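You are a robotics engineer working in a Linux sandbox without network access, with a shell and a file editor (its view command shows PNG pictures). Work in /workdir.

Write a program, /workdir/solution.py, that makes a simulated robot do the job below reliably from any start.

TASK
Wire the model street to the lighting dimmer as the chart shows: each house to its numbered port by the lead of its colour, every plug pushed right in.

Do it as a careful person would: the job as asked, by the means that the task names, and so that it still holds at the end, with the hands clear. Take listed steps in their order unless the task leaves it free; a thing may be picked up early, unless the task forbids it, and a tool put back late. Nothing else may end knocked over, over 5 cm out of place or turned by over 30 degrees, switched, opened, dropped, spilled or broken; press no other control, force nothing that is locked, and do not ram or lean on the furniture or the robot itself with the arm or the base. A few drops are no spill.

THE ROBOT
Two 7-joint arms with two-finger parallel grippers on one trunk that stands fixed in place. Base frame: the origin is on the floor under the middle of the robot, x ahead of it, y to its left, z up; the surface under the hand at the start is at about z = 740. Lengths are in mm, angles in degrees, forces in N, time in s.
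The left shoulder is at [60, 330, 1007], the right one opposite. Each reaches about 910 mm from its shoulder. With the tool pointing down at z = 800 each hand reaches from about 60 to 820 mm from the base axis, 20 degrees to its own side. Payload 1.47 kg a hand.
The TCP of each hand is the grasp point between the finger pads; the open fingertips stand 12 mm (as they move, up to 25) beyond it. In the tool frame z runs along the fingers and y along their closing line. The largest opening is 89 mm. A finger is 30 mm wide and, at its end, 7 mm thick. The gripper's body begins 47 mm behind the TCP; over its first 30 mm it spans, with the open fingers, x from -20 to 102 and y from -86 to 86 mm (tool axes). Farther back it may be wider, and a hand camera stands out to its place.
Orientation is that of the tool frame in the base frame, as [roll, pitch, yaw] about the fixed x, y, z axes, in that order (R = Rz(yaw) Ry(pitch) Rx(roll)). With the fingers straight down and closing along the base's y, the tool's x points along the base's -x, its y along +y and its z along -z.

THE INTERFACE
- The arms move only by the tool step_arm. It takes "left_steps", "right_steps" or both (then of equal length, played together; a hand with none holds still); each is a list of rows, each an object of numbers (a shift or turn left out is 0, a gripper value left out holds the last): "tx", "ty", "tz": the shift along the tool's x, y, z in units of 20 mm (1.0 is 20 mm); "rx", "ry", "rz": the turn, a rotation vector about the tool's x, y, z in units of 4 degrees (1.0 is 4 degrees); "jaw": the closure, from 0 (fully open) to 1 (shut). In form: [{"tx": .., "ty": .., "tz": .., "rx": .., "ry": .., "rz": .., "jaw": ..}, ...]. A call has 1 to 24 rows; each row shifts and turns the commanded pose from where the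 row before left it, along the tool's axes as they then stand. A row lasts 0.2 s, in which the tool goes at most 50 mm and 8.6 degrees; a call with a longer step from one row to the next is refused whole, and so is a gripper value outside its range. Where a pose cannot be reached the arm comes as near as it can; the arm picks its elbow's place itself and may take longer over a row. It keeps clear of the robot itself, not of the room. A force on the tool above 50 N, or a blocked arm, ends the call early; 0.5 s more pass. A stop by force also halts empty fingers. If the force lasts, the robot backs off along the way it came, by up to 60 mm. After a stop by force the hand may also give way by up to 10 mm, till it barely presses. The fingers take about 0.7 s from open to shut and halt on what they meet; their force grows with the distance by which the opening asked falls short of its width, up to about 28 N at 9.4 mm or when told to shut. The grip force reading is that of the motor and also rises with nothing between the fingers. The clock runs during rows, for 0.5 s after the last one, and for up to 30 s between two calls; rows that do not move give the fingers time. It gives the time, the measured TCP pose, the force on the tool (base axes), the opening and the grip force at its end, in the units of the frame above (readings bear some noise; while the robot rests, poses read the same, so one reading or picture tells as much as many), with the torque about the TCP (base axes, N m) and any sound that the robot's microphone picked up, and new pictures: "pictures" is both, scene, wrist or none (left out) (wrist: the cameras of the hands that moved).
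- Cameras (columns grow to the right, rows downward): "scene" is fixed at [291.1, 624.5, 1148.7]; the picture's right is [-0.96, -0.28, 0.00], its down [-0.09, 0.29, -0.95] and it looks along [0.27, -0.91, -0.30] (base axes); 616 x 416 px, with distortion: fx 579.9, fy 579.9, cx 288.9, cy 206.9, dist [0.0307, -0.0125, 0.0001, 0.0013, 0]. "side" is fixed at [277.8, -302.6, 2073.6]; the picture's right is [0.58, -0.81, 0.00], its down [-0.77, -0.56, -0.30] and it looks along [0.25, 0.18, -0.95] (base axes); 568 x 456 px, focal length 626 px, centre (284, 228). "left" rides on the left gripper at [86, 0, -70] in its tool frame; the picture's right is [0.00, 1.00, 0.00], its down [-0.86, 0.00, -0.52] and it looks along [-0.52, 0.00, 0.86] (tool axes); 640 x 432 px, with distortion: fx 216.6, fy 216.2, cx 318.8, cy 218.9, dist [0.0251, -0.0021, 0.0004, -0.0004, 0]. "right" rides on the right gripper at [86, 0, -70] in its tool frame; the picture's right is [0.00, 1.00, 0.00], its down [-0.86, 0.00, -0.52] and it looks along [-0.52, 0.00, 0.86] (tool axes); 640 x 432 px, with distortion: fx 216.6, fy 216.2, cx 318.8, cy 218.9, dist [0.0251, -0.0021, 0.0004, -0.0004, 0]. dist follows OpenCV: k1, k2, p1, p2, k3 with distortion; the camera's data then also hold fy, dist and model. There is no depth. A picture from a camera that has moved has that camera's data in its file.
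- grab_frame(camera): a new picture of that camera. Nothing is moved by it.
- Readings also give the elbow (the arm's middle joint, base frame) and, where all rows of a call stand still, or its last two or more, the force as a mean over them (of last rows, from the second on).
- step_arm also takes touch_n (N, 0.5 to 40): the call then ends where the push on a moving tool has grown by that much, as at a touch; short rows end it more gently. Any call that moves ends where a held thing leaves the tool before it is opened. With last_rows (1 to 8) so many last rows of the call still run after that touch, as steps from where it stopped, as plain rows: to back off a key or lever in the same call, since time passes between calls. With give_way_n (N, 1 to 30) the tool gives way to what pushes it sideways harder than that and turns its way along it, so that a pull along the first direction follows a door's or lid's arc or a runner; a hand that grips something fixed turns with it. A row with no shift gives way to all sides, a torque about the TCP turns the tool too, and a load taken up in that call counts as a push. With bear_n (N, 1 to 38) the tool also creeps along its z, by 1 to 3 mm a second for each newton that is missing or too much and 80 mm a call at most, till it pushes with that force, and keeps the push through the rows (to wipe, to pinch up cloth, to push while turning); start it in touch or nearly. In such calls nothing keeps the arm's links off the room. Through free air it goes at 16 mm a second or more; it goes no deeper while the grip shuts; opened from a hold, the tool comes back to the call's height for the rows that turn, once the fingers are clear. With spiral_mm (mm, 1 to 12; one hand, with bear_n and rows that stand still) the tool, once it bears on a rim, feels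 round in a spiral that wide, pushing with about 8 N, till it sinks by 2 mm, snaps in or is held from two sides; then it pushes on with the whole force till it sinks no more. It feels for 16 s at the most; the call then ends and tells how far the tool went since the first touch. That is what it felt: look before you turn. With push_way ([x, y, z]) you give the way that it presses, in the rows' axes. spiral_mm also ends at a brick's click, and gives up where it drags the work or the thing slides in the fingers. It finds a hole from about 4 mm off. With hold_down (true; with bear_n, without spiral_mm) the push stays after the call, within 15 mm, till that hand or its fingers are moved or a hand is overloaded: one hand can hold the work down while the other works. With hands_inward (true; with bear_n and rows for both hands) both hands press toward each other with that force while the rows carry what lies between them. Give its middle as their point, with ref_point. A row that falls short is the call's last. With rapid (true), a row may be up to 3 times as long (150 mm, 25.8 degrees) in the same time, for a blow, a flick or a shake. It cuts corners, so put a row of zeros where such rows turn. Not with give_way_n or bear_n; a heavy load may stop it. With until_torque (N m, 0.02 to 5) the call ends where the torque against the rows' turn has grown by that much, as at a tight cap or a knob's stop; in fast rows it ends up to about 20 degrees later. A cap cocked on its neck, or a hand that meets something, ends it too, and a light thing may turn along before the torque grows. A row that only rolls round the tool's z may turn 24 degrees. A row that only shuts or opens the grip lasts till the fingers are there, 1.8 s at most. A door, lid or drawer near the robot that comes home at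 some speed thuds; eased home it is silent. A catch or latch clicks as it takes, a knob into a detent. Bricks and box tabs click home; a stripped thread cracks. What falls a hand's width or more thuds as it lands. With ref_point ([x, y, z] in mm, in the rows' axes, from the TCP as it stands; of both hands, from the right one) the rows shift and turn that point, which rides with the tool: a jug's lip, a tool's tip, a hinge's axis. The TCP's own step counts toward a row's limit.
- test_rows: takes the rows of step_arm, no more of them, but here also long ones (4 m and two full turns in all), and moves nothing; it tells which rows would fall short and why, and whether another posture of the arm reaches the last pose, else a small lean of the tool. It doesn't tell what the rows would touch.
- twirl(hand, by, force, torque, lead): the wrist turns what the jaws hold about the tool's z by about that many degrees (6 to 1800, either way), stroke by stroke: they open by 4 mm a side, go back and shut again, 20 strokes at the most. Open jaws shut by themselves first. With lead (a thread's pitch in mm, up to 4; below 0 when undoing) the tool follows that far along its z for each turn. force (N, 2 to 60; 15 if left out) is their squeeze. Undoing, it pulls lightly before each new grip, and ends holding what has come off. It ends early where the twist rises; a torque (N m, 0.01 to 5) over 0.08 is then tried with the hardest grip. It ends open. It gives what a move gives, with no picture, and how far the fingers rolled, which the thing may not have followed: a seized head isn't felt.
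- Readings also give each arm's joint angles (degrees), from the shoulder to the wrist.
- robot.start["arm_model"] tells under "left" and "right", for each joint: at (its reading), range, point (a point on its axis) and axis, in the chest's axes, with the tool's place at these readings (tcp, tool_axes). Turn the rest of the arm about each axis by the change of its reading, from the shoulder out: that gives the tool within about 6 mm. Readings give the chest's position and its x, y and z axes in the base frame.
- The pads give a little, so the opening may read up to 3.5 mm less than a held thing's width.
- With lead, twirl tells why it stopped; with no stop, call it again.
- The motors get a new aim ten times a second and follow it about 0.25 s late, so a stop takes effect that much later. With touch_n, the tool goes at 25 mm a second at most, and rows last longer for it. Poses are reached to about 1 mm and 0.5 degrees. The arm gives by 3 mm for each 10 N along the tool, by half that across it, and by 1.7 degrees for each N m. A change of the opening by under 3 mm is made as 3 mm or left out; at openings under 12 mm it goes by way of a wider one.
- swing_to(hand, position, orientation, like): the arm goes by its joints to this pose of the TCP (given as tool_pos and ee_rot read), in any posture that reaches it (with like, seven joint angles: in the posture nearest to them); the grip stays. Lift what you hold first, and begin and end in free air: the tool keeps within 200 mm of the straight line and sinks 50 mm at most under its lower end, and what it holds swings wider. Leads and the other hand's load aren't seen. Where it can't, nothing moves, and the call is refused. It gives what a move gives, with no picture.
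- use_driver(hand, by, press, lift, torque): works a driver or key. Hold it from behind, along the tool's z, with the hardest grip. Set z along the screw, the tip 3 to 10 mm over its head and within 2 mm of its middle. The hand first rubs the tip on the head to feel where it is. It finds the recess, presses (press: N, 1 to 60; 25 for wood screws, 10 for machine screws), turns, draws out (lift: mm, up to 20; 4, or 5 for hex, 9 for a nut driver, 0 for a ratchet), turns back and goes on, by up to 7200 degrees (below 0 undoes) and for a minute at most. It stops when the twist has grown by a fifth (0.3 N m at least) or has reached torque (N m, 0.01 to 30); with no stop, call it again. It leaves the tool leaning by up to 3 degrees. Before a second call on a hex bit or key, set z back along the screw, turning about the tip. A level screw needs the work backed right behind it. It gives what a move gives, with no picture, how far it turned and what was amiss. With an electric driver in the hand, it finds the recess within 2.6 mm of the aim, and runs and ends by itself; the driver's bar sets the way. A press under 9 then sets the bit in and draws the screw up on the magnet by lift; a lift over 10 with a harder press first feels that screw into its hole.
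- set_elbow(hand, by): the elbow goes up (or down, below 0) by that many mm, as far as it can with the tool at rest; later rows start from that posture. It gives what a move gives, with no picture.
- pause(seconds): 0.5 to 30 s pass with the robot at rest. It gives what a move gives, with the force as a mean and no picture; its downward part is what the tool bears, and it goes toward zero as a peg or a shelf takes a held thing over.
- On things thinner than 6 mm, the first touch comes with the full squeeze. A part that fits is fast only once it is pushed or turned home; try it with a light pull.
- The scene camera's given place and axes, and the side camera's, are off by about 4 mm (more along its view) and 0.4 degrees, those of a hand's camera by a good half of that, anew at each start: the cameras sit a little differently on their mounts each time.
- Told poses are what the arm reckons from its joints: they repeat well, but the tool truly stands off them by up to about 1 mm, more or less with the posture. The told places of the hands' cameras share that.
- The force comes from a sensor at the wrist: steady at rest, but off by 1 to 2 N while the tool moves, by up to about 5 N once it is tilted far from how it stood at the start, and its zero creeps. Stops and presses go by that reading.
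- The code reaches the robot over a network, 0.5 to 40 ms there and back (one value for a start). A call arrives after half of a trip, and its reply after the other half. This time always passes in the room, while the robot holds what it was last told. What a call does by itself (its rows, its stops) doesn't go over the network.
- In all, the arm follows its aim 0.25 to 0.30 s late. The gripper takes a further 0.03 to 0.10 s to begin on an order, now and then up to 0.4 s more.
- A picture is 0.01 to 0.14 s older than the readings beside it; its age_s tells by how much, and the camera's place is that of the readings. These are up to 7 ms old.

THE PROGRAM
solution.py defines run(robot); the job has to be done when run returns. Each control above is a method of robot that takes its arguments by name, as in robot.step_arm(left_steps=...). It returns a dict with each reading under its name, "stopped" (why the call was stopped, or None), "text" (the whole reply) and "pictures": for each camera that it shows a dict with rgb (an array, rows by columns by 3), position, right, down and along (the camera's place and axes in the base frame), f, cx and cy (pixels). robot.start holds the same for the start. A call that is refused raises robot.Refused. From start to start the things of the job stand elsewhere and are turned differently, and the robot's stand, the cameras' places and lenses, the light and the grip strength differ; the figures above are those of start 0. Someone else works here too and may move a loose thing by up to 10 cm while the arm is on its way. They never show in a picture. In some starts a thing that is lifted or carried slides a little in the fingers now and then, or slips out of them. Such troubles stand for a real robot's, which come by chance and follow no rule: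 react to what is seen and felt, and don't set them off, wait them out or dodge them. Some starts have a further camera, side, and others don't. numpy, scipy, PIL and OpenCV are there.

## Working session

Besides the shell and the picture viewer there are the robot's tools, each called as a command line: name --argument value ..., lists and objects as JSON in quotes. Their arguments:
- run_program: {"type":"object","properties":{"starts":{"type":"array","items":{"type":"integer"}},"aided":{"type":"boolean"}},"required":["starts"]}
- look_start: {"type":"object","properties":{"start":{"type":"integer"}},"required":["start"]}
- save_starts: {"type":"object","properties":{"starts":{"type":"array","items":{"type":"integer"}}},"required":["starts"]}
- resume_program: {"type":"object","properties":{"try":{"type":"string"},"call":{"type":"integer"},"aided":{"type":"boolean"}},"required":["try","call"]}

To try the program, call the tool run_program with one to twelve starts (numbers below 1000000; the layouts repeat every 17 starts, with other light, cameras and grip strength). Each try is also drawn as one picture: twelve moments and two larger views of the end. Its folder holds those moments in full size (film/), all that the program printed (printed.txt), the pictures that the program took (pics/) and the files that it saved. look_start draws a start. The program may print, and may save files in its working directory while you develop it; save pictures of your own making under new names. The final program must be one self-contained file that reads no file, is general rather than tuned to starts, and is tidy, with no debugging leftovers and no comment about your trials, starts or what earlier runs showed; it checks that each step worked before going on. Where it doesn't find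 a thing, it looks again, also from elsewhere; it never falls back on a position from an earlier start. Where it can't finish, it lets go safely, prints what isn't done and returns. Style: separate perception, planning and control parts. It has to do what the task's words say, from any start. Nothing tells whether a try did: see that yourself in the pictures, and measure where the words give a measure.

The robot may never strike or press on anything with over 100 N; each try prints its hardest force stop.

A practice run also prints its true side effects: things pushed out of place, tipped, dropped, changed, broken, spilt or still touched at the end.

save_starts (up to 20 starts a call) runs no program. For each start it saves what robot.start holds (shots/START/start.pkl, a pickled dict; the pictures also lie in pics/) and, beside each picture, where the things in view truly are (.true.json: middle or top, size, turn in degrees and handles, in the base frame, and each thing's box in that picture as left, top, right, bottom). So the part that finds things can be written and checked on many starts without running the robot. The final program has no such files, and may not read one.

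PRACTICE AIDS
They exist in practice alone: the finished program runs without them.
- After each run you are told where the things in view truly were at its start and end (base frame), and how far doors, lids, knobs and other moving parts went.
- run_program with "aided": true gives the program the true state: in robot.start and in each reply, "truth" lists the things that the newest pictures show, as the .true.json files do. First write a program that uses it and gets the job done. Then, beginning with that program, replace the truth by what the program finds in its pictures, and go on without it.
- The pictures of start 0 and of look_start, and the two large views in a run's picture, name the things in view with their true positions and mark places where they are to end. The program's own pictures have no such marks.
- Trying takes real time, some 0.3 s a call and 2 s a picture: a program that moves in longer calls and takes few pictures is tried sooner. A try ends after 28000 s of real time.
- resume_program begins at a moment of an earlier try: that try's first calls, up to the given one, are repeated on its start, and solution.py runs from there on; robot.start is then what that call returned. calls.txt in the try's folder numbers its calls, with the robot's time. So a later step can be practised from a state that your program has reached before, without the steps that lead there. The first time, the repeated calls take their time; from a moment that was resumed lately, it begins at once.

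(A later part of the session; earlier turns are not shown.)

```bash
cd /workdir && cat mk.sh && wc -l src/*.py solution.py && awk 'length>120{print FILENAME":"FNR": "$0}' src/[a-y]*.py
```

```text
#!/bin/sh
# mk.sh [final]
cd /workdir
if [ "$1" = final ]; then cat src/[a-y]*.py > solution.py; else cat src/*.py > solution.py; fi
python3 -m py_compile solution.py && (python3 -m pyflakes solution.py 2>/dev/null; true)
python3 - <<'P'
import ast,collections,glob
src=''.join(open(f).read() for f in sorted(glob.glob('/workdir/src/[a-y]*.py'))); t=ast.parse(src); names=[]
for n in t.body:
    if isinstance(n,(ast.FunctionDef,ast.ClassDef)): names.append(n.name)
    elif isinstance(n,ast.Assign): names+=[x.id for y in n.targets for x in ast.walk(y) if isinstance(x,ast.Name)]
d=[k for k,v in collections.Counter(names).items() if v>1]
if d: print('DUPLICATES',d)
used=collections.Counter([x.id for x in ast.walk(t) if isinstance(x,ast.Name) and isinstance(x.ctx,ast.Load)]+[x.attr for x in ast.walk(t) if isinstance(x,ast.Attribute)])
meth=[m.name for n in t.body if isinstance(n,ast.ClassDef) for m in n.body if isinstance(m,ast.FunctionDef) and not m.name.startswith('__')]
u=[n for n in names+meth if not used[n] and n!='run']
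if u: print('UNUSED',u)
P
   149 src/a_head.py
   144 src/b1_view.py
    97 src/b2_sockets.py
   122 src/b3_chart.py
   239 src/b4_plugs.py
   111 src/c1_arm.py
   120 src/c2_room.py
   220 src/c3_grasps.py
   107 src/d1_hand.py
   182 src/d2_moves.py
   336 src/e1_job.py
    79 src/z_debug.py
  1827 solution.py
  3733 total
src/b2_sockets.py:54:         if all(guess[0].centre[1] < row[-1].centre[1] - 30 or guess[-1].centre[1] > row[0].centre[1] + 30 for row in rows):
src/b3_chart.py:99:             best = max(best, cv2.matchTemplate(label[:, first:first + width + 14], template, cv2.TM_CCOEFF_NORMED).max())
src/b4_plugs.py:128:     return np.float32(0.8 * body / body.sum() + 0.2 * boot / boot.sum() - 0.6 * around / around.sum()), np.float32(0.3 * pin / pin.sum())
src/b4_plugs.py:141:     guesses = [Plug(colour, grid[i, j], headings[k]) for k, i, j in sorted(peaks, key=lambda peak: -answers[tuple(peak)])[:60]]
src/c1_arm.py:43:         """Least-motion steps toward the poses, as the robot takes them, with the first few joints held. Also gives the misses."""
src/c1_arm.py:78:         """The joints along a swing into each posture: the upper arm moves evenly, the rest keeps the tool near a straight line."""
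src/c2_room.py:22:         self.blocks = [(Socket(plug.centre, plug.heading), (BODY_BACK if plug.centre[2] <= LYING_Z else BOOT_END, -5, -6),
src/c2_room.py:62:             nearest = np.minimum(nearest, np.linalg.norm(np.maximum(beyond, 0), axis=-1) + np.minimum(beyond.max(-1), 0))
src/c2_room.py:105:     straight = np.array([np.linspace(make_pose(start[:3], first[3] - turn, *start[4:]), first, steps) for turn in turns])
src/c2_room.py:118:     costs = 0.4 * arm.strain(tracks[:, 2:], room.wall).max(1) + lack(clearance, 15, 4) + np.min([*map(onward, plans)], 0)
src/d2_moves.py:36:         costs = [hand.strain_on([*first, top + change]) + 3 * change.any() + np.abs(change).sum() / 30 for change in changes]
src/d2_moves.py:63:     sinking = (grasp.opening - grasp.width) / 2 * np.tan(np.radians(abs(grasp.pose[5])))  # the lower tip rises as it shuts
src/d2_moves.py:99:     if not hand.move(at_height(down, max(hand.pose[2], down[2] + 25)), at_height(down, down[2] + 18), stride=20, touch_n=10):
src/d2_moves.py:149:         giving = np.clip(0.15 * self.force @ socket.left, -1, 1) * socket.left + np.clip(0.2 * self.force[2], -1.5, 1.5) * UP
src/e1_job.py:123:                       find_lying(view, colour, self.room.area, self.seated_plugs(colour), len(self.empty(colour)), self.loose)]
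src/e1_job.py:151:             grasp = choose_grasp(cord_grasps(hand.look(), colour, around(grasp.pose, 25), anchors), room, self.tried, grasp.pose[3])
src/e1_job.py:270:             fits = [(c, *fit_seated(view, c.colour, c.socket)) for c in self.connections if any(c.socket is s for s in row)]
```

```bash
cd /workdir && cat src/a_head.py src/b1_view.py src/b2_sockets.py src/b3_chart.py
```

```text
"""Wire the model street to the lighting dimmer as the chart shows.

The right hand does the work and its camera does all the looking; the left hand is parked.
It finds the two rows of sockets, reads the chart against their labels, and then takes one
plug after the other from the table and pushes it home, looking afresh before each.

Parts: geometry, perception, planning, control, the job.
Lengths are in mm and angles in degrees, in the base frame unless said otherwise.
A pose is [x, y, z, heading, pitch, lean]; see `orientation`.
"""
import itertools
from dataclasses import dataclass
from functools import cached_property

import cv2
import numpy as np
from scipy.ndimage import gaussian_filter, map_coordinates, maximum_filter
from scipy.optimize import least_squares
from scipy.spatial.transform import Rotation

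# ======================================================================================
# Geometry
# ======================================================================================

TABLE_Z = 740.0
UP = np.array([0.0, 0.0, 1.0])
FINGERS_DOWN = np.diag([-1.0, 1.0, -1.0])

FULL_OPENING = 88.7
FINGER_HALF_WIDTH = 15.0
FINGER_THICKNESS = 7.0

# A jack plug along its own axis, from its middle: boot, body, pin.
BOOT_END, BODY_BACK, BODY_FRONT, PIN_TIP = -25.0, -15.0, 11.0, 25.0
BODY_RADIUS, PIN_RADIUS, CORD_RADIUS = 6.0, 1.75, 2.0
BOOT_RADII = (2.6, 3.6)

RING_RADIUS, HOLE_RADIUS = 7.0, 2.3


def unit(vector):
    return vector / np.linalg.norm(vector, axis=-1, keepdims=True)


def wrap(angle):
    return (angle + 180.0) % 360.0 - 180.0


def direction(heading, tilt=0.0):
    heading, tilt = np.radians(heading), np.radians(tilt)
    return np.array([np.cos(heading) * np.cos(tilt), np.sin(heading) * np.cos(tilt), np.sin(tilt)])


def heading_of(vector):
    return float(np.degrees(np.arctan2(vector[1], vector[0])))


def orientation(pose):
    """The tool's axes at a pose, or at many.

    With all angles 0 the fingers point down and the tool's front (its -x, away from the
    camera) looks along the base's x. Heading turns the front about the vertical, pitch swings
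    the fingers forward, and lean tips the wrist to the right.
    """
    angles = np.asarray(pose, float)[..., 3:] * [1, -1, 1]
    turns = Rotation.from_euler("ZYX", angles.reshape(-1, 3), degrees=True).as_matrix()
    return (turns @ FINGERS_DOWN).reshape(angles.shape[:-1] + (3, 3))


def make_pose(position, heading=0.0, pitch=0.0, lean=0.0):
    return np.array([*position, heading, pitch, lean], float)


def pose_from_axes(position, axes):
    angles = Rotation.from_matrix(axes @ FINGERS_DOWN).as_euler("ZYX", degrees=True)
    return np.concatenate([position, angles * [1, -1, 1]], -1)


def shifted(pose, shift):
    return pose + [*shift, 0, 0, 0]


def backed_off(pose, distance):
    """The pose drawn back along the fingers."""
    return shifted(pose, -distance * orientation(pose)[:, 2])


def densify(waypoints, stride, turn=7.5):
    """Poses through the waypoints, at most stride mm and turn degrees apart."""
    poses = [waypoints[0]]
    for a, b in zip(waypoints, waypoints[1:]):
        count = max(1, np.linalg.norm((b - a)[:3]) / stride, np.linalg.norm((b - a)[3:]) / turn)
        poses.extend(np.linspace(a, b, int(np.ceil(count)) + 1)[1:])
    return np.array(poses)


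def fingertip_depth(opening):
    """How far the fingertips stand beyond the TCP: they swing on an arc as they close."""
    return np.sqrt(55.0 ** 2 - (opening / 2 - 8.9) ** 2) - 30.04


def box_corners(xs, ys, zs):
    return np.array(list(itertools.product(xs, ys, zs)), float)


@dataclass
class Plug:
    colour: str
    centre: np.ndarray
    heading: float      # where the pin points
    tilt: float = 0.0   # pin up
    quality: float = 0.0

    @property
    def axis(self):
        return direction(self.heading, self.tilt)

    def point(self, along):
        return self.centre + np.multiply.outer(along, self.axis)


@dataclass
class Socket:
    centre: np.ndarray
    heading: float      # the way in

    @property
    def inward(self):
        return direction(self.heading)

    @property
    def left(self):
        return direction(self.heading + 90)

    def plug(self, colour, gap=0.0):
        """A plug in this socket, with a gap between its body and the face."""
        return Plug(colour, self.centre - (BODY_FRONT + gap) * self.inward, self.heading)


def middle_of(row):
    return (row[0].centre + row[-1].centre) / 2


class Trouble(Exception):
    """A step did not work out."""


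class Stuck(Exception):
    """The job cannot go on."""


# ======================================================================================
# Perception
# ======================================================================================

CAMERA_MOUNT = np.array([85.5, 0.0, -70.0])  # tool frame, before calibration

# Hue, its leeway, and the saturation at which a pixel counts as half covered.
LEAD_COLOURS = {"red": (2, 13, 0.34), "yellow": (53, 17, 0.45), "green": (125, 40, 0.21), "blue": (220, 35, 0.32)}


class View:
    """A picture of the hand camera, with the pose and the opening at which it was taken."""

    def __init__(self, picture, tcp, tool, opening, mount, white=(1.0, 1.0, 1.0)):
        self.rgb = picture["rgb"].astype(np.float32) / np.asarray(white, np.float32)
        self.tcp, self.tool, self.opening = tcp, tool, opening
        self.position = tcp + tool @ mount
        self.axes = np.array([picture["right"], picture["down"], picture["along"]], float).T
        self.focal = np.array([picture["f"], picture.get("fy", picture["f"])])
        self.middle = np.array([picture["cx"], picture["cy"]])
        self.distortion = np.array(picture.get("dist", np.zeros(5)), float)
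        self.grey = self.rgb.mean(2)
        self.clear = self._clear_of_gripper()

    def from_tool(self, points):
        return np.asarray(points) @ self.tool.T + self.tcp

    def depth(self, points):
        return (np.asarray(points) - self.position) @ self.axes[:, 2]

    def project(self, points):
        local = (np.asarray(points, float) - self.position) @ self.axes
        x, y = np.moveaxis(np.clip(local[..., :2] / np.maximum(local[..., 2:], 1.0), -2.5, 2.5), -1, 0)
        k1, k2, p1, p2, k3 = self.distortion
        r2 = x * x + y * y
        radial = 1 + r2 * (k1 + r2 * (k2 + r2 * k3))
        u = x * radial + 2 * p1 * x * y + p2 * (r2 + 2 * x * x)
        v = y * radial + p1 * (r2 + 2 * y * y) + 2 * p2 * x * y
        return np.stack([u, v], -1) * self.focal + self.middle

    def sample(self, layer, points, outside=0.0):
        """A layer of this picture, read off where the points appear."""
        pixels = self.project(points).astype(np.float32)
        grid = pixels.reshape(-1, pixels.shape[-2], 2)
        values = cv2.remap(layer, grid, None, cv2.INTER_LINEAR, borderValue=(outside,) * 4)
        return values.reshape(pixels.shape[:-1] + layer.shape[2:])

    def colour_cover(self, colour, darkest=0.3):
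        """How far each pixel is covered by a lead's colour, from 0 to 1."""
        middle, leeway, half = LEAD_COLOURS[colour]
        hue, saturation, value = cv2.split(cv2.cvtColor(self.rgb, cv2.COLOR_RGB2HSV))
        lit = np.clip(2.5 * saturation * value / darkest - 0.8, 0, 1) * np.clip(2 * value / darkest - 2, 0, 1)
        near_hue = np.clip((leeway - np.abs(wrap(hue - middle))) / 6 + 0.5, 0, 1)
        return self.clear * lit * near_hue * np.clip(saturation / half - 0.5, 0, 1)

    @cached_property
    def colours(self):
        return {colour: self.colour_cover(colour) for colour in LEAD_COLOURS}

    def other_colours(self, colour):
        return np.max([cover for name, cover in self.colours.items() if name != colour], 0)

    @cached_property
    def unhidden(self):
        """For each colour, 1 where neither the gripper nor another lead may hide it."""
        return {colour: self.clear * (1 - cv2.dilate(self.other_colours(colour), np.ones((3, 3), np.uint8)))
                for colour in LEAD_COLOURS}

    @cached_property
    def shine(self):
        """From 0 to 1, how much whiter than the table around it each pixel is."""
        whiteness = self.rgb.min(2)
        around = cv2.medianBlur(np.uint8(np.clip(100 * self.grey, 1, 255)), 21) / np.float32(100)
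        return self.clear * np.clip(4 * (whiteness / around - 1.02), 0, 1)

    def _clear_of_gripper(self):
        """1 where the picture shows the room, 0 where the gripper is in the way."""
        clear = np.ones(self.grey.shape, np.float32)
        half, tip = self.opening / 2, fingertip_depth(self.opening)
        parts = [box_corners((-20, 31), (-60, 60), (-75, -45))]
        for side in (-1, 1):
            def across(*offsets):
                return side * (half + np.array(offsets))
            parts += [box_corners((-15, 15), across(0, FINGER_THICKNESS), (tip, tip - 45)),
                      box_corners((-15, 15), across(0, 13.5), (tip - 13, tip - 45)),
                      np.vstack([box_corners((-9, 9), across(0, 22), (tip - 33, tip - 50)),
                                 box_corners((-9, 9), across(10, 54), (-38, -55))])]
        for corners in parts:
            outline = cv2.convexHull(np.round(self.project(self.from_tool(corners))).astype(np.int32))
            cv2.fillConvexPoly(clear, outline, 0.0)
        return clear


def table_white(view, sockets):
    """The colour of the grey table before the sockets; later pictures are divided by it."""
    points = np.array([[s.centre - d * s.inward for d in range(20, 150, 5)] for s in sockets])
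    points[..., 2] = TABLE_Z
    return np.median(view.sample(view.rgb, points)[view.sample(view.clear, points) > 0.5], 0)


def fingertip_edges():
    """Points on the open fingertips' outline, with the edge's way and the way out (tool frame)."""
    edges = []
    for s in (-1, 1):
        edges += [((15, s * 51.7, 9.75), (15, s * 51.7, 0.75), (0, s, 0)),
                  ((15, s * 47.35, 11.75), (15, s * 50.5, 11.75), (0, 0, 1)),
                  ((11, s * 44.35, 12.06), (-10, s * 44.35, 12.06), (0, -s, 0)),
                  ((-14.5, s * 44.35, 9.0), (-14.5, s * 44.35, -4.0), (0, -s, 0))]
    start, end, outward = np.array(edges, float).transpose(1, 0, 2)
    return (np.linspace(start, end, 8).reshape(-1, 3), np.tile(unit(end - start), (8, 1)), np.tile(outward, (8, 1)))


def find_edges(view, points, along, outward, reach):
    """The nearest dark-to-light edge across each model edge: pixels, normals, and which were seen."""
    pixels = view.project(points)
    normals = unit((view.project(points + 0.1 * along) - pixels)[:, ::-1] * [1, -1])
    normals *= np.sign(((view.project(points + 0.1 * outward) - pixels) * normals).sum(1))[:, None]
    steps = np.arange(-reach - 1, reach + 1.01, 0.125)
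    probes = pixels[:, None] + steps[:, None] * normals[:, None]
    profile = map_coordinates(gaussian_filter(view.grey, 0.7), [probes[..., 1], probes[..., 0]], order=3)
    rise = profile[:, 16:] - profile[:, :-16]
    best, rows = rise.argmax(1), np.arange(len(rise))
    dark_side, level = profile[rows, np.maximum(best - 4, 0)], np.median(view.grey)
    seen = (rise[rows, best] > 0.14 * level) & (dark_side < 0.5 * level) & (best > 0) & (best < rise.shape[1] - 1)
    return pixels + normals * steps[best + 8, None], normals, seen


def calibrate_mount(views):
    """The camera's true place on the hand, from where the open fingertips appear."""
    points, along, outward = fingertip_edges()
    offset = np.zeros(3)
    for reach in (8, 5, 2.5, 2):
        found = [find_edges(view, view.from_tool(points - offset), along @ view.tool.T, outward @ view.tool.T, reach)
                 for view in views]

        def misfit(trial):
            gaps = [((view.project(view.from_tool(points - trial)) - pixels) * normals).sum(1)[seen]
                    for view, (pixels, normals, seen) in zip(views, found)]
            return np.concatenate(gaps + [0.1 * trial])

        offset = least_squares(misfit, offset, loss="soft_l1", f_scale=0.3).x
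    return CAMERA_MOUNT + offset


# ---- Sockets --------------------------------------------------------------------------

def ring_template(scale, blur):
    """A light ring with its dark hole on a dark face, at scale mm a pixel."""
    fine = np.arange(-4 * round(10 / scale), 4 * round(10 / scale) + 1) * scale / 4
    radius = np.hypot(*np.meshgrid(fine, fine))
    ring = ((radius > HOLE_RADIUS) & (radius < RING_RADIUS)).astype(np.float32)
    return np.ascontiguousarray(gaussian_filter(ring, 4 * blur / scale)[::4, ::4])


def ring_match(view, plane, template):
    """How much each point of a grid looks like a ring's middle; -1 where that can't be seen."""
    margin = len(template) // 2
    match = cv2.matchTemplate(view.sample(view.grey, plane), template, cv2.TM_CCOEFF_NORMED)
    size = 2 * round(0.7 * margin) + 1
    seen = cv2.erode(view.sample(view.clear, plane), np.ones((size, size), np.uint8))
    return np.pad(np.where(seen[margin:-margin, margin:-margin] > 0.5, match, -1), margin, constant_values=-1)


def face_grid(socket, across, up):
    """Points on the socket's face, laid out like a picture of it."""
    return socket.centre - across[None, :, None] * socket.left + up[:, None, None] * UP


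def find_rings(views):
    """Sweep an upright plane over the table: rings are where two views both show one."""
    xs, ys, zs = np.arange(420.0, 800, 2), np.arange(-560.0, 260), TABLE_Z + np.arange(5.0, 76)
    template, plane = ring_template(1.0, 1.2), np.dstack(np.broadcast_arrays(0.0, ys[None], zs[:, None]))
    volume = np.array([np.sort([ring_match(view, plane + [x, 0, 0], template) for view in views], 0)[-2] for x in xs])
    i, k, j = np.nonzero((volume > 0.55) & (volume == maximum_filter(volume, (9, 9, 9))))
    order = np.argsort(-volume[i, k, j])[:60]
    return np.column_stack([xs[i], ys[j], zs[k]])[order], volume[i, k, j][order]


def guess_rows(views, count=4):
    """Level rows of evenly spaced rings, each from left to right; the likeliest first."""
    rings, scores = find_rings(views)
    rows = []
    for first, last in itertools.permutations(rings, 2):
        span = first - last
        if 90 < span[1] < 300 and abs(span[0]) < 0.4 * span[1] and abs(span[2]) < 8:
            gaps = np.linalg.norm((np.linspace(first, last, count)[:, None] - rings) / [2.5, 1, 1.5], axis=2)
            if gaps.min(1).max() < 6:
                rows.append((scores[gaps.argmin(1)].sum() - 0.03 * gaps.min(1).sum(), socket_row(first, last, count)))
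    return [row for _, row in sorted(rows, key=lambda row: -row[0])]


def find_socket_rows(views):
    """The two rows of sockets, the left one first; or None."""
    rows = []
    for guess in guess_rows(views)[:20]:
        if all(guess[0].centre[1] < row[-1].centre[1] - 30 or guess[-1].centre[1] > row[0].centre[1] + 30 for row in rows):
            row = refine_row(guess, views)
            if row_shows(row, views):
                rows.append(row)
    return sorted(rows, key=lambda row: -row[0].centre[1]) if len(rows) == 2 else None


def socket_row(first, last, count):
    return [Socket(centre, heading_of(first - last) - 90) for centre in np.linspace(first, last, count)]


def sight_ring(view, socket, reach):
    """The point of the face at which this view shows the socket's ring, and how well it does."""
    scale = 0.25
    steps = np.arange(-reach - 10, reach + 10.01, scale)
    plane = face_grid(socket, steps, steps)
    match = ring_match(view, plane, ring_template(scale, 0.9 * view.depth(socket.centre) / view.focal[0]))
    best = np.unravel_index(match.argmax(), match.shape)
    return plane[best], match[best]


def refine_row(row, views):
    """Fit a level, evenly spaced row to the rings in all views."""
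    for reach in (6, 3):
        sightings = [(view, index, *sight_ring(view, socket, reach))
                     for view in views for index, socket in enumerate(row)]
        sightings = [(view, index, view.project(point)) for view, index, point, match in sightings if match > 0.75]

        def ends(values):
            return np.array([*values[:2], values[4]]), values[2:]

        def misfit(values):
            centres = np.linspace(*ends(values), len(row))
            gaps = [view.project(centres[index]) - pixel for view, index, pixel in sightings]
            return np.concatenate(gaps + [0.02 * (values - guess)])

        guess = np.array([*row[0].centre[:2], *row[-1].centre])
        row = socket_row(*ends(least_squares(misfit, guess, loss="soft_l1", f_scale=0.5).x), len(row))
    return row


def row_shows(row, views):
    """Whether at least two views plainly show each ring of the row where it should be."""
    return all(sum(sight_ring(view, socket, 1.5)[1] > 0.8 for view in views) >= 2 for socket in row)


# ---- The chart ------------------------------------------------------------------------

def find_bars(mask):
    """The left and right ends of the largest straight, roughly level bars in a mask."""
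    count, labels, stats, _ = cv2.connectedComponentsWithStats((mask > 0.5).astype(np.uint8))
    bars = []
    for index in 1 + np.argsort(-stats[1:count, cv2.CC_STAT_AREA])[:12]:
        pixels = np.argwhere(labels == index)[:, ::-1].astype(float)
        if len(pixels) < 60:
            break
        middle = pixels.mean(0)
        _, spread, ways = np.linalg.svd(pixels - middle, full_matrices=False)
        way = ways[0] * np.sign(ways[0, 0])
        if spread[0] > 7 * spread[1] and way[0] > 0.7:
            bars.append(middle + np.outer(np.percentile((pixels - middle) @ way, [1, 99]), way))
    return bars[:4]


def flatten_chart(view, pitch=40):
    """The chart seen square on, the colours of its rows, and the bars' ends in that picture."""
    masks = {colour: mask[::-1, ::-1] for colour, mask in view.colours.items()}  # the camera is upside down
    grid = np.array([[(end, row) for end in (0, 1)] for row in range(len(masks))], float).reshape(-1, 2)
    fits = []
    for bars in itertools.product(*map(find_bars, masks.values())):
        order = np.argsort([bar[:, 1].mean() for bar in bars])
        ends = np.array(bars)[order].reshape(-1, 2)
        warp = cv2.findHomography(grid, ends)[0]
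        if warp is not None:
            error = np.abs(cv2.perspectiveTransform(grid[None], warp)[0] - ends).max()
            fits.append((error, [list(masks)[i] for i in order], warp))
    if not fits or min(fit[0] for fit in fits) > 2.5:
        return None
    _, colours, warp = min(fits, key=lambda fit: fit[0])
    middle = np.array(view.grey.shape[::-1]) - 1 - view.middle
    sides = np.linalg.norm(np.vstack([(warp[:2] - np.outer(middle, warp[2])) / view.focal[:, None], warp[2]]), axis=0)
    length = int(np.clip(pitch * sides[0] / sides[1], 2 * pitch, 10 * pitch))
    to_grid = np.array([[1 / length, 0, -1], [0, 1 / pitch, -0.5], [0, 0, 1]])
    paper = np.where(view.clear > 0, view.rgb.max(2), 0)[::-1, ::-1]
    flat = cv2.warpPerspective(paper, warp @ to_grid, (3 * length, len(colours) * pitch),
                               flags=cv2.INTER_CUBIC | cv2.WARP_INVERSE_MAP)
    return flat, colours, length


def ink_span(inked, start, gap):
    """The stretch of ink nearest to start, bridging gaps up to gap; None if it runs off the end."""
    places = np.flatnonzero(inked)
    if not len(places):
        return None
    stretches = np.split(places, 1 + np.flatnonzero(np.diff(places) > gap))
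    nearest = min(stretches, key=lambda stretch: np.abs(stretch - start).min())
    return None if nearest[0] == 0 or nearest[-1] == len(inked) - 1 else (nearest[0], nearest[-1] + 1)


def cut_out_text(strip, start):
    """The text nearest to column start of a strip of paper, as ink with a blank margin."""
    ink = np.clip(1 - strip / np.percentile(strip[:, max(0, start - 40):start + 40], 85), 0, 1)
    height = len(strip)
    columns = ink_span(ink[height // 7:-height // 7].max(0) > 0.25, start, height // 5)
    lines = columns and ink_span(ink[:, slice(*columns)].max(1) > 0.3, height // 2, 1)
    if not lines or lines[1] - lines[0] < height / 5:
        return None
    text = ink[lines[0] - 1:lines[1] + 1, max(0, columns[0] - 4):columns[1] + 4]
    return np.pad(np.maximum(text, 0.05), ((3, 3), (3, 3)), constant_values=0.05).astype(np.float32)


def read_chart(view):
    """For each lead's colour, the pictures of the texts left and right of its bar; or None."""
    chart = flatten_chart(view)
    if chart is None:
        return None
    flat, colours, length = chart
    texts = {colour: (cut_out_text(strip[:, :length - 4], length - 4), cut_out_text(strip[:, 2 * length + 4:], 0))
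             for colour, strip in zip(colours, np.split(flat, len(colours)))}
    return texts if all(text is not None for pair in texts.values() for text in pair) else None


def label_picture(views, socket):
    """The face above a socket, from the view that shows it best; half a millimetre a pixel."""
    plane = face_grid(socket, np.arange(-32, 32.1, 0.5), np.arange(31, 7.4, -0.5))

    def sharpness(view):
        corners = view.project(plane[[0, 0, -1, -1], [0, -1, -1, 0]]).astype(np.float32)
        return cv2.contourArea(corners) * view.sample(view.clear, plane).mean() ** 20

    view = max(views, key=sharpness)
    return view.sample(view.grey, plane)


def likeness(text, label):
    """How well a text from the chart matches the middle of a label, at the best size."""
    best = -1.0
    for height, stretch in itertools.product(np.geomspace(16, len(label), 14), (0.88, 1.0, 1.13)):
        width = round(height * stretch * text.shape[1] / len(text))
        if width < label.shape[1]:
            template = cv2.resize(text, (width, round(height)), interpolation=cv2.INTER_AREA)
            first = max(0, (label.shape[1] - width) // 2 - 7)
            best = max(best, cv2.matchTemplate(label[:, first:first + width + 14], template, cv2.TM_CCOEFF_NORMED).max())
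    return best


def match_texts(texts, labels):
    """Which label each text names, the mean likeness, and the lead over the next best reading."""
    table = np.array([[likeness(text, label) for label in labels] for text in texts])
    readings = sorted(((table[range(len(texts)), order].sum(), order)
                       for order in itertools.permutations(range(len(labels)), len(texts))), reverse=True)
    return readings[0][1], readings[0][0] / len(texts), readings[0][0] - readings[1][0]


def find_wiring(texts, rows, views):
    """For each lead's colour, its house's socket and its port; None unless the reading is clear."""
    labels = [[label_picture(views, socket) for socket in row] for row in rows]
    readings = []
    for sides in ((0, 1), (1, 0)):
        matches = [match_texts([pair[end] for pair in texts.values()], labels[side]) for end, side in enumerate(sides)]
        readings.append((min(match[1] for match in matches), sides, matches))
    fit, sides, matches = max(readings)
    if fit < 0.65 or min(match[2] for match in matches) < 0.15:
        return None
    return {colour: [rows[side][match[0][index]] for side, match in zip(sides, matches)]
            for index, colour in enumerate(texts)}
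```

```bash
cd /workdir && cat src/b4_plugs.py src/c1_arm.py src/c2_room.py
```

```text
# ---- Plugs and cords ------------------------------------------------------------------

LYING_Z = TABLE_Z + BODY_RADIUS
CIRCLE = np.column_stack([f(np.linspace(0, 2 * np.pi, 12, endpoint=False)) for f in (np.cos, np.sin)])
BODY = ((BODY_FRONT, BODY_RADIUS), (BODY_BACK, BODY_RADIUS))
BOOT = ((BODY_BACK, BOOT_RADII[1]), (BOOT_END, BOOT_RADII[0]))
CORD_STUB = ((BOOT_END, CORD_RADIUS), (BOOT_END - 6, CORD_RADIUS))


def outside_by(view, plug, pixels, parts=(BODY, BOOT, CORD_STUB)):
    """How many pixels each pixel lies outside the plug's outline; below 0 inside."""
    axis = plug.axis
    side = unit(np.cross(axis, view.position - plug.centre))
    circle = CIRCLE @ [side, np.cross(side, axis)]
    along, radius = np.array(parts).transpose(2, 0, 1)[..., None, None]
    distances = []
    for rim in view.project(plug.centre + along * axis + radius * circle).reshape(len(parts), -1, 2):
        outline = rim[cv2.convexHull(rim.astype(np.float32), returnPoints=False)[:, 0]]
        normals = (np.roll(outline, -1, 0) - outline)[:, ::-1] * [1, -1]
        normals /= np.linalg.norm(normals, axis=1, keepdims=True) + 1e-9
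        distances.append((pixels @ normals.T - (outline * normals).sum(1)).max(1))
    return np.min(distances, 0)


def pixels_around(view, plug, margin):
    """The pixels within about margin mm of the plug's outline."""
    scale = view.focal[0] / max(view.depth(plug.centre), 30)
    ends = view.project(plug.point([BOOT_END - 6, BODY_FRONT]))
    reach, size = 2 * (BODY_RADIUS + margin) * scale, view.grey.shape[::-1]
    low, high = np.clip([ends.min(0) - reach, ends.max(0) + reach], 0, size).astype(int)
    pixels = np.mgrid[low[0]:high[0], low[1]:high[1]].reshape(2, -1).T
    return pixels[outside_by(view, plug, pixels) < margin * scale]


def fit_outline(view, model, spread, margins):
    """The plug model(values) whose outline fits the view best, for values within about spread of zero.

    Each pass looks at so many mm around the outline. What fingers or other leads hide is left out.
    """
    values, spread = np.zeros(len(spread)), np.array(spread, float)
    colour = model(values).colour
    for margin in margins:
        pixels = pixels_around(view, model(values), margin)
        cover, weight = (layer[pixels[:, 1], pixels[:, 0]] for layer in (view.colours[colour], view.unhidden[colour]))

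        def misfit(trial):
            inside = 0.5 - 0.5 * np.tanh(outside_by(view, model(trial), pixels))
            return np.concatenate([weight * (inside - cover), trial / spread])

        values = least_squares(misfit, values, loss="soft_l1", f_scale=0.3, xtol=1e-3, ftol=1e-3, max_nfev=15).x
    plug = model(values)
    plug.quality = plug_quality(view, plug)
    return plug


def strip(centre, heading, along, across):
    """A level grid of points about a centre, at these distances along and across a heading."""
    return centre + np.outer(along, direction(heading))[:, None] + np.outer(across, direction(heading + 90))


def plug_quality(view, plug):
    """About 1 for a plug in full sight: a coloured body and boot with free sides, and a bright pin.

    A bunch of cords is told from it by going on where the pin should be.
    """
    def read(layer, along, across):
        return view.sample(layer, strip(plug.centre, plug.heading, along, across))

    def filled(along, across):
        weight = read(view.unhidden[plug.colour], along, across)
        return ((read(cover, along, across) * weight).mean() + 0.05) / (0.95 * weight.mean() + 0.1)

    cover, sides = view.colours[plug.colour], (-1, 1)
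    body = sorted(filled(np.arange(8) + back, side * np.arange(1.5, 5)) for back in (-14, -6, 2) for side in sides)
    boot = filled(np.arange(BOOT_END - 5, BODY_BACK - 4), [-1, 0, 1])
    pin = read(view.shine, np.arange(BODY_FRONT + 4, PIN_TIP - 1), [-1, 0, 1]).mean()
    beside = [read(cover, np.arange(BOOT_END, BODY_FRONT), side * np.arange(9, 13)).mean() for side in sides]
    going_on = np.sort(read(cover, np.arange(17, 32, 2), np.arange(-13, 14)).sum(1))[1] / (4 * CORD_RADIUS)
    hidden = 1 - read(view.unhidden[plug.colour], np.arange(BODY_BACK, BODY_FRONT), np.arange(-5, 6)).mean()
    return (0.65 * np.mean(body[:3]) + 0.2 * boot + 0.25 * pin
            - min(beside) - 0.1 * max(beside) - 0.4 * min(going_on, 1) - 0.5 * hidden ** 4)


def fit_lying(view, guess):
    def model(v):
        return Plug(guess.colour, np.array([*guess.centre[:2] + v[:2], LYING_Z]), wrap(guess.heading + v[2]))
    return fit_outline(view, model, (5, 5, 15), margins=(4, 2.5))


def fit_seated(view, colour, socket):
    """Fit a plug in a socket; also gives the gap between its body and the face."""
    def model(v):
        return Socket(socket.centre + v[1] * socket.left, socket.heading).plug(colour, gap=v[0])
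    plug = fit_outline(view, model, (8, 1), margins=(9, 4))
    return plug, (socket.centre - plug.point(BODY_FRONT)) @ socket.inward


def without_plugs(view, cover, plugs, margin=1.5):
    """A colour cover with these plugs rubbed out."""
    cover = cover.copy()
    for plug in plugs:
        pixels = pixels_around(view, plug, margin)
        cover[pixels[:, 1], pixels[:, 0]] = 0
    return cover


def around(point, reach):
    """The square area about a point, as its low and high corner."""
    return point[:2] - reach, point[:2] + reach


def table_grid(low, high, z, step=1.0):
    xs, ys = np.arange(low[0], high[0], step), np.arange(low[1], high[1], step)
    return np.dstack(np.broadcast_arrays(xs[:, None], ys[None], z))


def plug_filters(heading, step):
    """Filters for the colour and for the shine of a plug seen from above with this heading."""
    x, y = np.mgrid[-20:21, -20:21] * step
    way = direction(heading)
    along, across = x * way[0] + y * way[1], np.abs(y * way[0] - x * way[1])
    body = (along > BODY_BACK) & (along < BODY_FRONT) & (across < BODY_RADIUS)
    boot = (along > BOOT_END) & (along <= BODY_BACK) & (across < BOOT_RADII[0])
    pin = (along > BODY_FRONT + 2) & (along < PIN_TIP) & (across < PIN_RADIUS)
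    around = (along > BOOT_END) & (along < BODY_FRONT + 8) & (across < 12) & ((across > 8) | (along > BODY_FRONT + 3))
    return np.float32(0.8 * body / body.sum() + 0.2 * boot / boot.sum() - 0.6 * around / around.sum()), np.float32(0.3 * pin / pin.sum())


def guess_lying(view, colour, area, known):
    """Rough places of plugs of a colour in an area (low corner, high corner), best first."""
    step, headings = 1.5, np.arange(-180, 180, 10)
    grid = table_grid(area[0] - 30, area[1] + 30, LYING_Z, step)
    cover = np.maximum(without_plugs(view, view.colours[colour], known), 0.35 * view.other_colours(colour))
    plans = view.sample(cover, grid), view.sample(view.shine, grid)
    answers = np.array([sum(cv2.filter2D(plan, -1, kernel, borderType=cv2.BORDER_CONSTANT)
                            for plan, kernel in zip(plans, plug_filters(heading, step))) for heading in headings])
    answers *= np.all((area[0] < grid[..., :2]) & (grid[..., :2] < area[1]), -1)
    peaks = np.argwhere((answers > 0.5) & (answers == maximum_filter(answers, (3, 5, 5), mode="wrap")))
    guesses = [Plug(colour, grid[i, j], headings[k]) for k, i, j in sorted(peaks, key=lambda peak: -answers[tuple(peak)])[:60]]
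    for guess in guesses:
        guess.quality = plug_quality(view, guess)
    return sorted(guesses, key=lambda guess: -guess.quality)


def apart(view, plug, others):
    """Whether the plug's body shows at another place of the picture than those of the others."""
    def body(of):
        return view.project(of.point([-10, -2, 6])) * view.depth(plug.centre) / view.focal[0]
    return all(np.linalg.norm(body(other) - body(plug)[:, None], axis=2).min() > 9 for other in others)


def may_be_buried(view, plug):
    """Whether a plug may lie here under cords: some of its colour shows, and little bare table."""
    body = strip(plug.centre, plug.heading, np.arange(BODY_BACK + 1, BODY_FRONT - 1), np.arange(-4, 5))
    own = view.sample(view.colours[plug.colour], body)
    return own.mean() > 0.04 and (view.sample(view.unhidden[plug.colour], body) * (1 - own)).mean() < 0.35


def find_lying(view, colour, area, seated, most, seen_before):
    """The loose plugs of a colour in an area; failing that, those seen before that cords may hide by now."""
    plugs = []
    for guess in guess_lying(view, colour, area, seated):
        if guess.quality > 0.5 and len(plugs) < most and apart(view, guess, seated + plugs):
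            fitted = fit_lying(view, guess)
            plug = fitted if fitted.quality > guess.quality - 0.08 else guess
            if plug.quality > 0.58 and apart(view, plug, seated):
                plugs.append(plug)
    for plug in seen_before:
        if plug.colour == colour and len(plugs) < most and apart(view, plug, plugs) and may_be_buried(view, plug):
            plugs.append(fit_lying(view, plug) if view.depth(plug.centre) < 200 else plug)
    return plugs


def cord_stretches(view, colour, area):
    """Points and headings on a lead's cord in an area, with a cost that is low where it lies straight and free."""
    grid = table_grid(*area, TABLE_Z + CORD_RADIUS, 3)
    own, headings = view.colours[colour], np.arange(-180, 0, 15)
    taken = np.maximum(own, 1 - view.unhidden[colour])
    middle, sides = (np.array([strip(0, heading, np.arange(-15, 16, 3), across).reshape(-1, 3) for heading in headings])
                     for across in ([0], [-16, -13, -10, -7, 7, 10, 13, 16]))
    for point in grid[view.sample(own, grid) > 0.5]:
        costs = 10 * (1 - view.sample(own, point + middle).mean(1)) + 40 * view.sample(taken, point + sides).mean(1)
        yield point, headings[costs.argmin()], costs.min()


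CORD_STEP = 5.0


def trace_cord(view, plug, length=90.0):
    """Points along the cord from the plug's boot, CORD_STEP apart, as far as it can be followed."""
    cover = cv2.GaussianBlur(np.maximum(view.colours[plug.colour], 0.4 * view.other_colours(plug.colour)), (0, 0), 1.0)
    points, heading, blind = [plug.point(BOOT_END)], plug.heading + 180, 0
    turns, ahead = np.arange(-24, 25, 3.0), np.arange(2.0, 16, 2)
    while len(points) * CORD_STEP <= length and blind < 4:
        angles = np.radians(heading + turns[:, None] * (0.8 + ahead / 25))
        probes = points[-1] + ahead[:, None] * np.dstack([np.cos(angles), np.sin(angles), 0 * angles])
        probes[..., 2] = TABLE_Z + CORD_RADIUS + 4 * 0.8 ** len(points)
        heading += turns[(view.sample(cover, probes).mean(1) - 0.1 * (turns / 24) ** 2).argmax()]
        points.append(np.array([*(points[-1] + CORD_STEP * direction(heading))[:2], probes[0, 0, 2]]))
        blind = 0 if view.sample(view.colours[plug.colour], points[-1][None])[0] > 0.3 else blind + 1
    return np.array(points[:len(points) - blind])


class LeadEnd:
    """A loose plug with the first stretch of its cord, and the clutter of other cords around them.

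    A station is a distance along it from the plug's middle, negative toward the cord.
    """

    def __init__(self, view, plug):
        self.view, self.plug, self.cord = view, plug, trace_cord(view, plug)
        self.last_station = BOOT_END - CORD_STEP * (len(self.cord) - 1)
        own = without_plugs(view, view.colours[plug.colour], [plug], margin=2.5)
        for point in self.point(np.arange(self.last_station, BOOT_END)):
            radius = (CORD_RADIUS + 2.5) * view.focal[0] / view.depth(point)
            cv2.circle(own, np.round(view.project(point)).astype(int).tolist(), int(np.ceil(radius)), 0.0, -1)
        self.clutter = np.maximum(own, view.other_colours(plug.colour))

    def point(self, station):
        known = np.vstack([self.cord[::-1], self.plug.point(100.0)])
        stations = [*np.linspace(self.last_station, BOOT_END, len(self.cord)), 100.0]
        return np.stack([np.interp(station, stations, values) for values in known.T], -1)

    def heading(self, station):
        return heading_of(self.point(station + 12) - self.point(station - 12))

    def cord_length(self, centre, heading, along, across):
        """About how many mm of other cords lie in a strip on either side of a line; what isn't seen counts too."""
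        offsets = np.arange(*across) + 0.5
        points = strip(centre, heading, np.arange(*along), [*offsets, *-offsets])
        return self.view.sample(self.clutter, points, outside=0.2).sum() / (2 * CORD_RADIUS)

    def covered_stations(self):
        """Where other cords run over the plug."""
        stations = np.arange(BOOT_END, PIN_TIP)
        points = strip(self.plug.centre + BODY_RADIUS / 2 * UP, self.plug.heading, stations, np.arange(-2, 3))
        return stations[self.view.sample(self.clutter, points).mean(1) > 0.25]


# ======================================================================================
# Planning
# ======================================================================================

def lack(value, wanted, scale):
    """A cost that grows as a value falls short of what is wanted."""
    return (np.maximum(0, wanted - value) / scale) ** 2


class Arm:
    """The arm's kinematics, worked for many postures at once."""

    LEVER = 300.0  # mm that weigh as much as one radian
    TIGHT, UNSAFE = 100.0, 1000.0  # strains of postures that leave little room, and none

    def __init__(self, start, hand):
        model = start["arm_model"][hand]
        origin, chest = np.array(start["chest position"]), np.array(start["chest axes"])
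        self.zero = np.array(model["at"])
        self.limits = np.array(model["range"])
        self.points = np.array(model["point"]) @ chest + origin
        self.axes = unit(np.array(model["axis"]) @ chest)
        self.tcp = np.array(model["tcp"]) @ chest + origin
        self.tool = (np.array(model["tool_axes"]) @ chest).T

    def forward(self, joints):
        """TCP, tool axes, and a point on and the direction of each joint's axis."""
        count = len(joints)
        vectors = np.radians(joints - self.zero)[..., None] * self.axes
        turns = Rotation.from_rotvec(vectors.reshape(-1, 3)).as_matrix().reshape(count, 7, 3, 3)
        turn, shift = np.tile(np.eye(3), (count, 1, 1)), np.zeros((count, 3))
        points, axes = np.empty((2, count, 7, 3))
        for j in range(7):
            points[:, j] = turn @ self.points[j] + shift
            axes[:, j] = turn @ self.axes[j]
            turn = turn @ turns[:, j]
            shift = points[:, j] - turn @ self.points[j]
        return turn @ self.tcp + shift, turn @ self.tool, points, axes

    def converge(self, joints, poses, rounds, held=0):
        """Least-motion steps toward the poses, as the robot takes them, with the first few joints held. Also gives the misses."""
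        wanted = orientation(poses)
        for _ in range(rounds):
            tcp, tool, points, axes = self.forward(joints)
            twist = Rotation.from_matrix(wanted @ tool.transpose(0, 2, 1)).as_rotvec()
            error = np.hstack([(poses[..., :3] - tcp) / self.LEVER, twist])
            jacobian = np.dstack([np.cross(axes, tcp[:, None] - points) / self.LEVER, axes])
            jacobian[:, :held] = 0
            gram = jacobian.transpose(0, 2, 1) @ jacobian + 1e-4 * np.eye(6)
            step = np.degrees(jacobian @ np.linalg.solve(gram, error[..., None]))[..., 0]
            joints = joints + step / np.maximum(1, np.abs(step).max(1, keepdims=True) / 25)
        return joints, np.linalg.norm(error, axis=1) * self.LEVER

    def postures(self, pose):
        """Elbow-up postures that reach the pose, with the elbow swung to various sides."""
        seeds = np.array([[-side * 0.6, 30, side, 100, -side * 0.3, 60, roll]
                          for side in range(-120, 121, 12) for roll in (-90, 90)], float)
        joints, miss = self.converge(seeds, np.tile(pose, (len(seeds), 1)), 30)
        joints = wrap(joints[miss < 1])
        _, distinct = np.unique(np.round(joints / 8), axis=0, return_index=True)
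        return joints[distinct]

    def follow(self, joints, paths):
        """The joints along each path of poses, and the worst miss on it."""
        track, worst = [], np.zeros(len(joints))
        for step in range(paths.shape[1]):
            joints, miss = self.converge(joints, paths[:, step], 3)
            track.append(joints)
            worst = np.maximum(worst, miss)
        return np.stack(track, 1), worst

    def poses(self, joints):
        return pose_from_axes(*self.forward(joints)[:2])

    def swing_tracks(self, joints, postures, steps):
        """The joints along a swing into each posture: the upper arm moves evenly, the rest keeps the tool near a straight line."""
        rough = np.linspace(joints, postures, steps, axis=1).reshape(-1, 7)
        poses = self.poses(rough).reshape(-1, steps, 6)
        line = np.linspace(poses[:, 0], poses[:, -1], steps, axis=1)
        line[..., 3] = poses[..., 3]
        return self.converge(rough, line.reshape(-1, 6), 3, held=2)[0].reshape(-1, steps, 7)

    def stops_on(self, track):
        """A few postures of a track, such that a plain swing from each to the next hardly leaves it."""
        if len(track) == 1:
            return []
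        tcp, halfway = self.forward(track)[0], self.forward((track[0] + track) / 2)[0]
        bulge = np.linalg.norm(halfway - (tcp[0] + tcp) / 2, axis=1)
        farthest = max(1, np.flatnonzero(bulge < 30)[-1])
        return [track[farthest], *self.stops_on(track[farthest:])]

    def strain(self, joints, wall):
        """Cost of postures: near a joint's end, stretched, elbow low, or near the wall at y = wall."""
        flat = joints.reshape(-1, 7)
        _, _, points, axes = self.forward(flat)
        ys, hinge = points[..., 1], axes[:, 3, 1]
        elbow_housing = ys[:, 3] - 122 * hinge - 50 * np.sqrt(np.maximum(0, 1 - hinge ** 2))
        room = np.min([elbow_housing, ys[:, 2] - 60, ys[:, 3] - 60, ys[:, 5] - 100], 0) - wall
        margin = np.minimum(flat - self.limits[:, 0], self.limits[:, 1] - flat).min(1)
        cost = self.TIGHT * ((margin < 4) | (room < 14)) + self.UNSAFE * ((margin < 1) | (room < 2))
        cost += lack(margin, 16, 6) + lack(room, 40, 20)
        cost += lack(points[:, 3, 2], 1130, 50) + lack(flat[:, 3], 60, 15) + lack(flat[:, 5], 25, 10)
        cost += lack(-np.abs(flat[:, 0]), -80, 20) + (flat[:, 4] / 90) ** 2
        return cost.reshape(joints.shape[:-1])

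    def worst_strain(self, tracks, wall):
        """The worst strain on each track of postures; an unsafe posture may always be left."""
        strains = self.strain(tracks, wall)
        return strains.max(-1) - self.UNSAFE * (strains[..., 0] >= self.UNSAFE)


def gripper_points(opening):
    """Points on the outside of the gripper, its camera and the wrist (tool frame)."""
    half, tip = opening / 2, fingertip_depth(opening)
    knuckle = 55.5 + 0.7 * half
    finger = [(half, tip), (half + 7, tip), (half + 7, tip - 13), (half + 13.5, tip - 13), (half + 13.5, tip - 33)]
    outlines = [((-15, -5, 5, 15), finger), ((-9, 9), [finger[-1], (knuckle, -38), (knuckle, -60)]),
                ((-20, 31), [(0, -45), (52, -45)]), ((-60, 45), [(0, -75), (40, -75), (40, -112)]),
                ((64, 108), [(0, -57), (22, -57)]), ((-45, 45), [(45, -150), (45, -200)])]
    return np.array([(x, side * y, z) for xs, corners in outlines for a, b in zip(corners, corners[1:])
                     for y, z in np.linspace(a, b, 2 + int(np.hypot(*np.subtract(a, b)) / 10))
                     for x in xs for side in (-1, 1)])


class Room:
    """What the robot has to keep clear of: a wall on its right, the things around the sockets, and plugs."""

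    def __init__(self, wall, rows=(), plugs=()):
        self.wall, self.rows, self.plugs = wall, rows, plugs
        # A block is a frame and two corners in it: ahead, to the left, up.
        self.blocks = [(Socket(plug.centre, plug.heading), (BODY_BACK if plug.centre[2] <= LYING_Z else BOOT_END, -5, -6),
                        (BODY_FRONT, 5, 5)) for plug in plugs]
        for row in rows:
            right = -np.linalg.norm(row[0].centre - row[-1].centre) - 45
            self.blocks += [(row[0], (0, right, -99), (200, 45, 30)),      # the box
                            (row[0], (27, right, -99), (200, 45, 92)),     # what may stand on it
                            (row[0], (100, -999, -99), (200, 999, 330))]   # the boards behind

    def with_plugs(self, plugs):
        return Room(self.wall, self.rows, plugs)

    @property
    def sockets(self):
        return [socket for row in self.rows for socket in row]

    @property
    def inward(self):
        return unit(np.mean([socket.inward for socket in self.sockets], 0))

    @property
    def middle(self):
        return middle_of(self.sockets)

    @property
    def area(self):
        """The low and high corner of the part of the table where the leads lie."""
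        front = max(socket.centre[0] for socket in self.sockets)
        return np.array([front - 290, self.wall]), np.array([front, self.sockets[0].centre[1] + 140])

    def standoff(self, points):
        """How far points lie in front of the faces."""
        return np.min([(row[0].centre - points) @ row[0].inward for row in self.rows], 0)

    def clearance(self, tcp, tool, opening):
        """The gripper's distance from the nearest obstacle, for many places at once."""
        points = tcp[..., None, :] + gripper_points(opening) @ np.swapaxes(tool, -1, -2)
        nearest = points[..., 1] - self.wall
        for socket, low, high in self.blocks:
            local = (points - socket.centre) @ np.array([socket.inward, socket.left, UP]).T
            beyond = np.maximum(low - local, local - high)
            nearest = np.minimum(nearest, np.linalg.norm(np.maximum(beyond, 0), axis=-1) + np.minimum(beyond.max(-1), 0))
        return nearest.min(-1)

    def clearance_at(self, poses, opening):
        poses = np.asarray(poses)
        return self.clearance(poses[..., :3], orientation(poses), opening)


# ---- Ways for the arm -----------------------------------------------------------------

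TRAVEL_Z, RISEN_Z, CARRY_Z = TABLE_Z + 205, TABLE_Z + 160, TABLE_Z + 90


def at_height(pose, z):
    return shifted(pose, (z - pose[2]) * UP)


@dataclass
class Plan:
    """A route of poses for the hand; for plugging in, also where and how."""
    route: list
    cost: float = 0.0
    socket: Socket = None
    lean: float = 0.0
    turn: float = 0.0


@dataclass
class Way:
    number: int
    cost: float
    turn: float         # to the route's first pose in a straight move, turning by this much,
    swing: np.ndarray   # or, if this is not None, by swinging along this track of postures


def plan_ways(arm, room, joints, start, plans):
    """The safe ways to the first pose of some plans, which all begin alike; the best for any of them first."""
    first, steps = plans[0].route[0], 16
    postures = arm.postures(first)
    if not len(postures):
        return []
    short = wrap(first[3] - start[3])
    turns = np.array([short, short - np.copysign(360, short)])
    straight = np.array([np.linspace(make_pose(start[:3], first[3] - turn, *start[4:]), first, steps) for turn in turns])
    tracks, misses = arm.follow(np.tile(joints, (2, 1)), straight)
    tracks = np.vstack([tracks, arm.swing_tracks(joints, postures, steps)])
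    tcp, tool = arm.forward(tracks[:, 2::2].reshape(-1, 7))[:2]
    clearance = room.clearance(tcp, tool, FULL_OPENING).reshape(len(tracks), -1).min(1)
    least = min(0, room.clearance_at(start, FULL_OPENING) - 5)  # a tight place may always be left
    safe = (arm.worst_strain(tracks, room.wall) < Arm.UNSAFE) & (clearance > least)

    def onward(plan):
        path = densify(plan.route, stride=70, turn=20)
        track, missed = arm.follow(tracks[:, -1], np.tile(path, (len(tracks), 1, 1)))
        return plan.cost + arm.strain(track, room.wall).max(1) + (missed / 4) ** 2

    costs = 0.4 * arm.strain(tracks[:, 2:], room.wall).max(1) + lack(clearance, 15, 4) + np.min([*map(onward, plans)], 0)
    costs += np.concatenate([np.abs(turns) / 300 + (misses / 4) ** 2, 1.2 + np.abs(postures - joints).max(1) / 300])
    return [Way(i, costs[i], turns[i % 2], tracks[i] if i >= 2 else None) for i in costs.argsort() if safe[i]]
```

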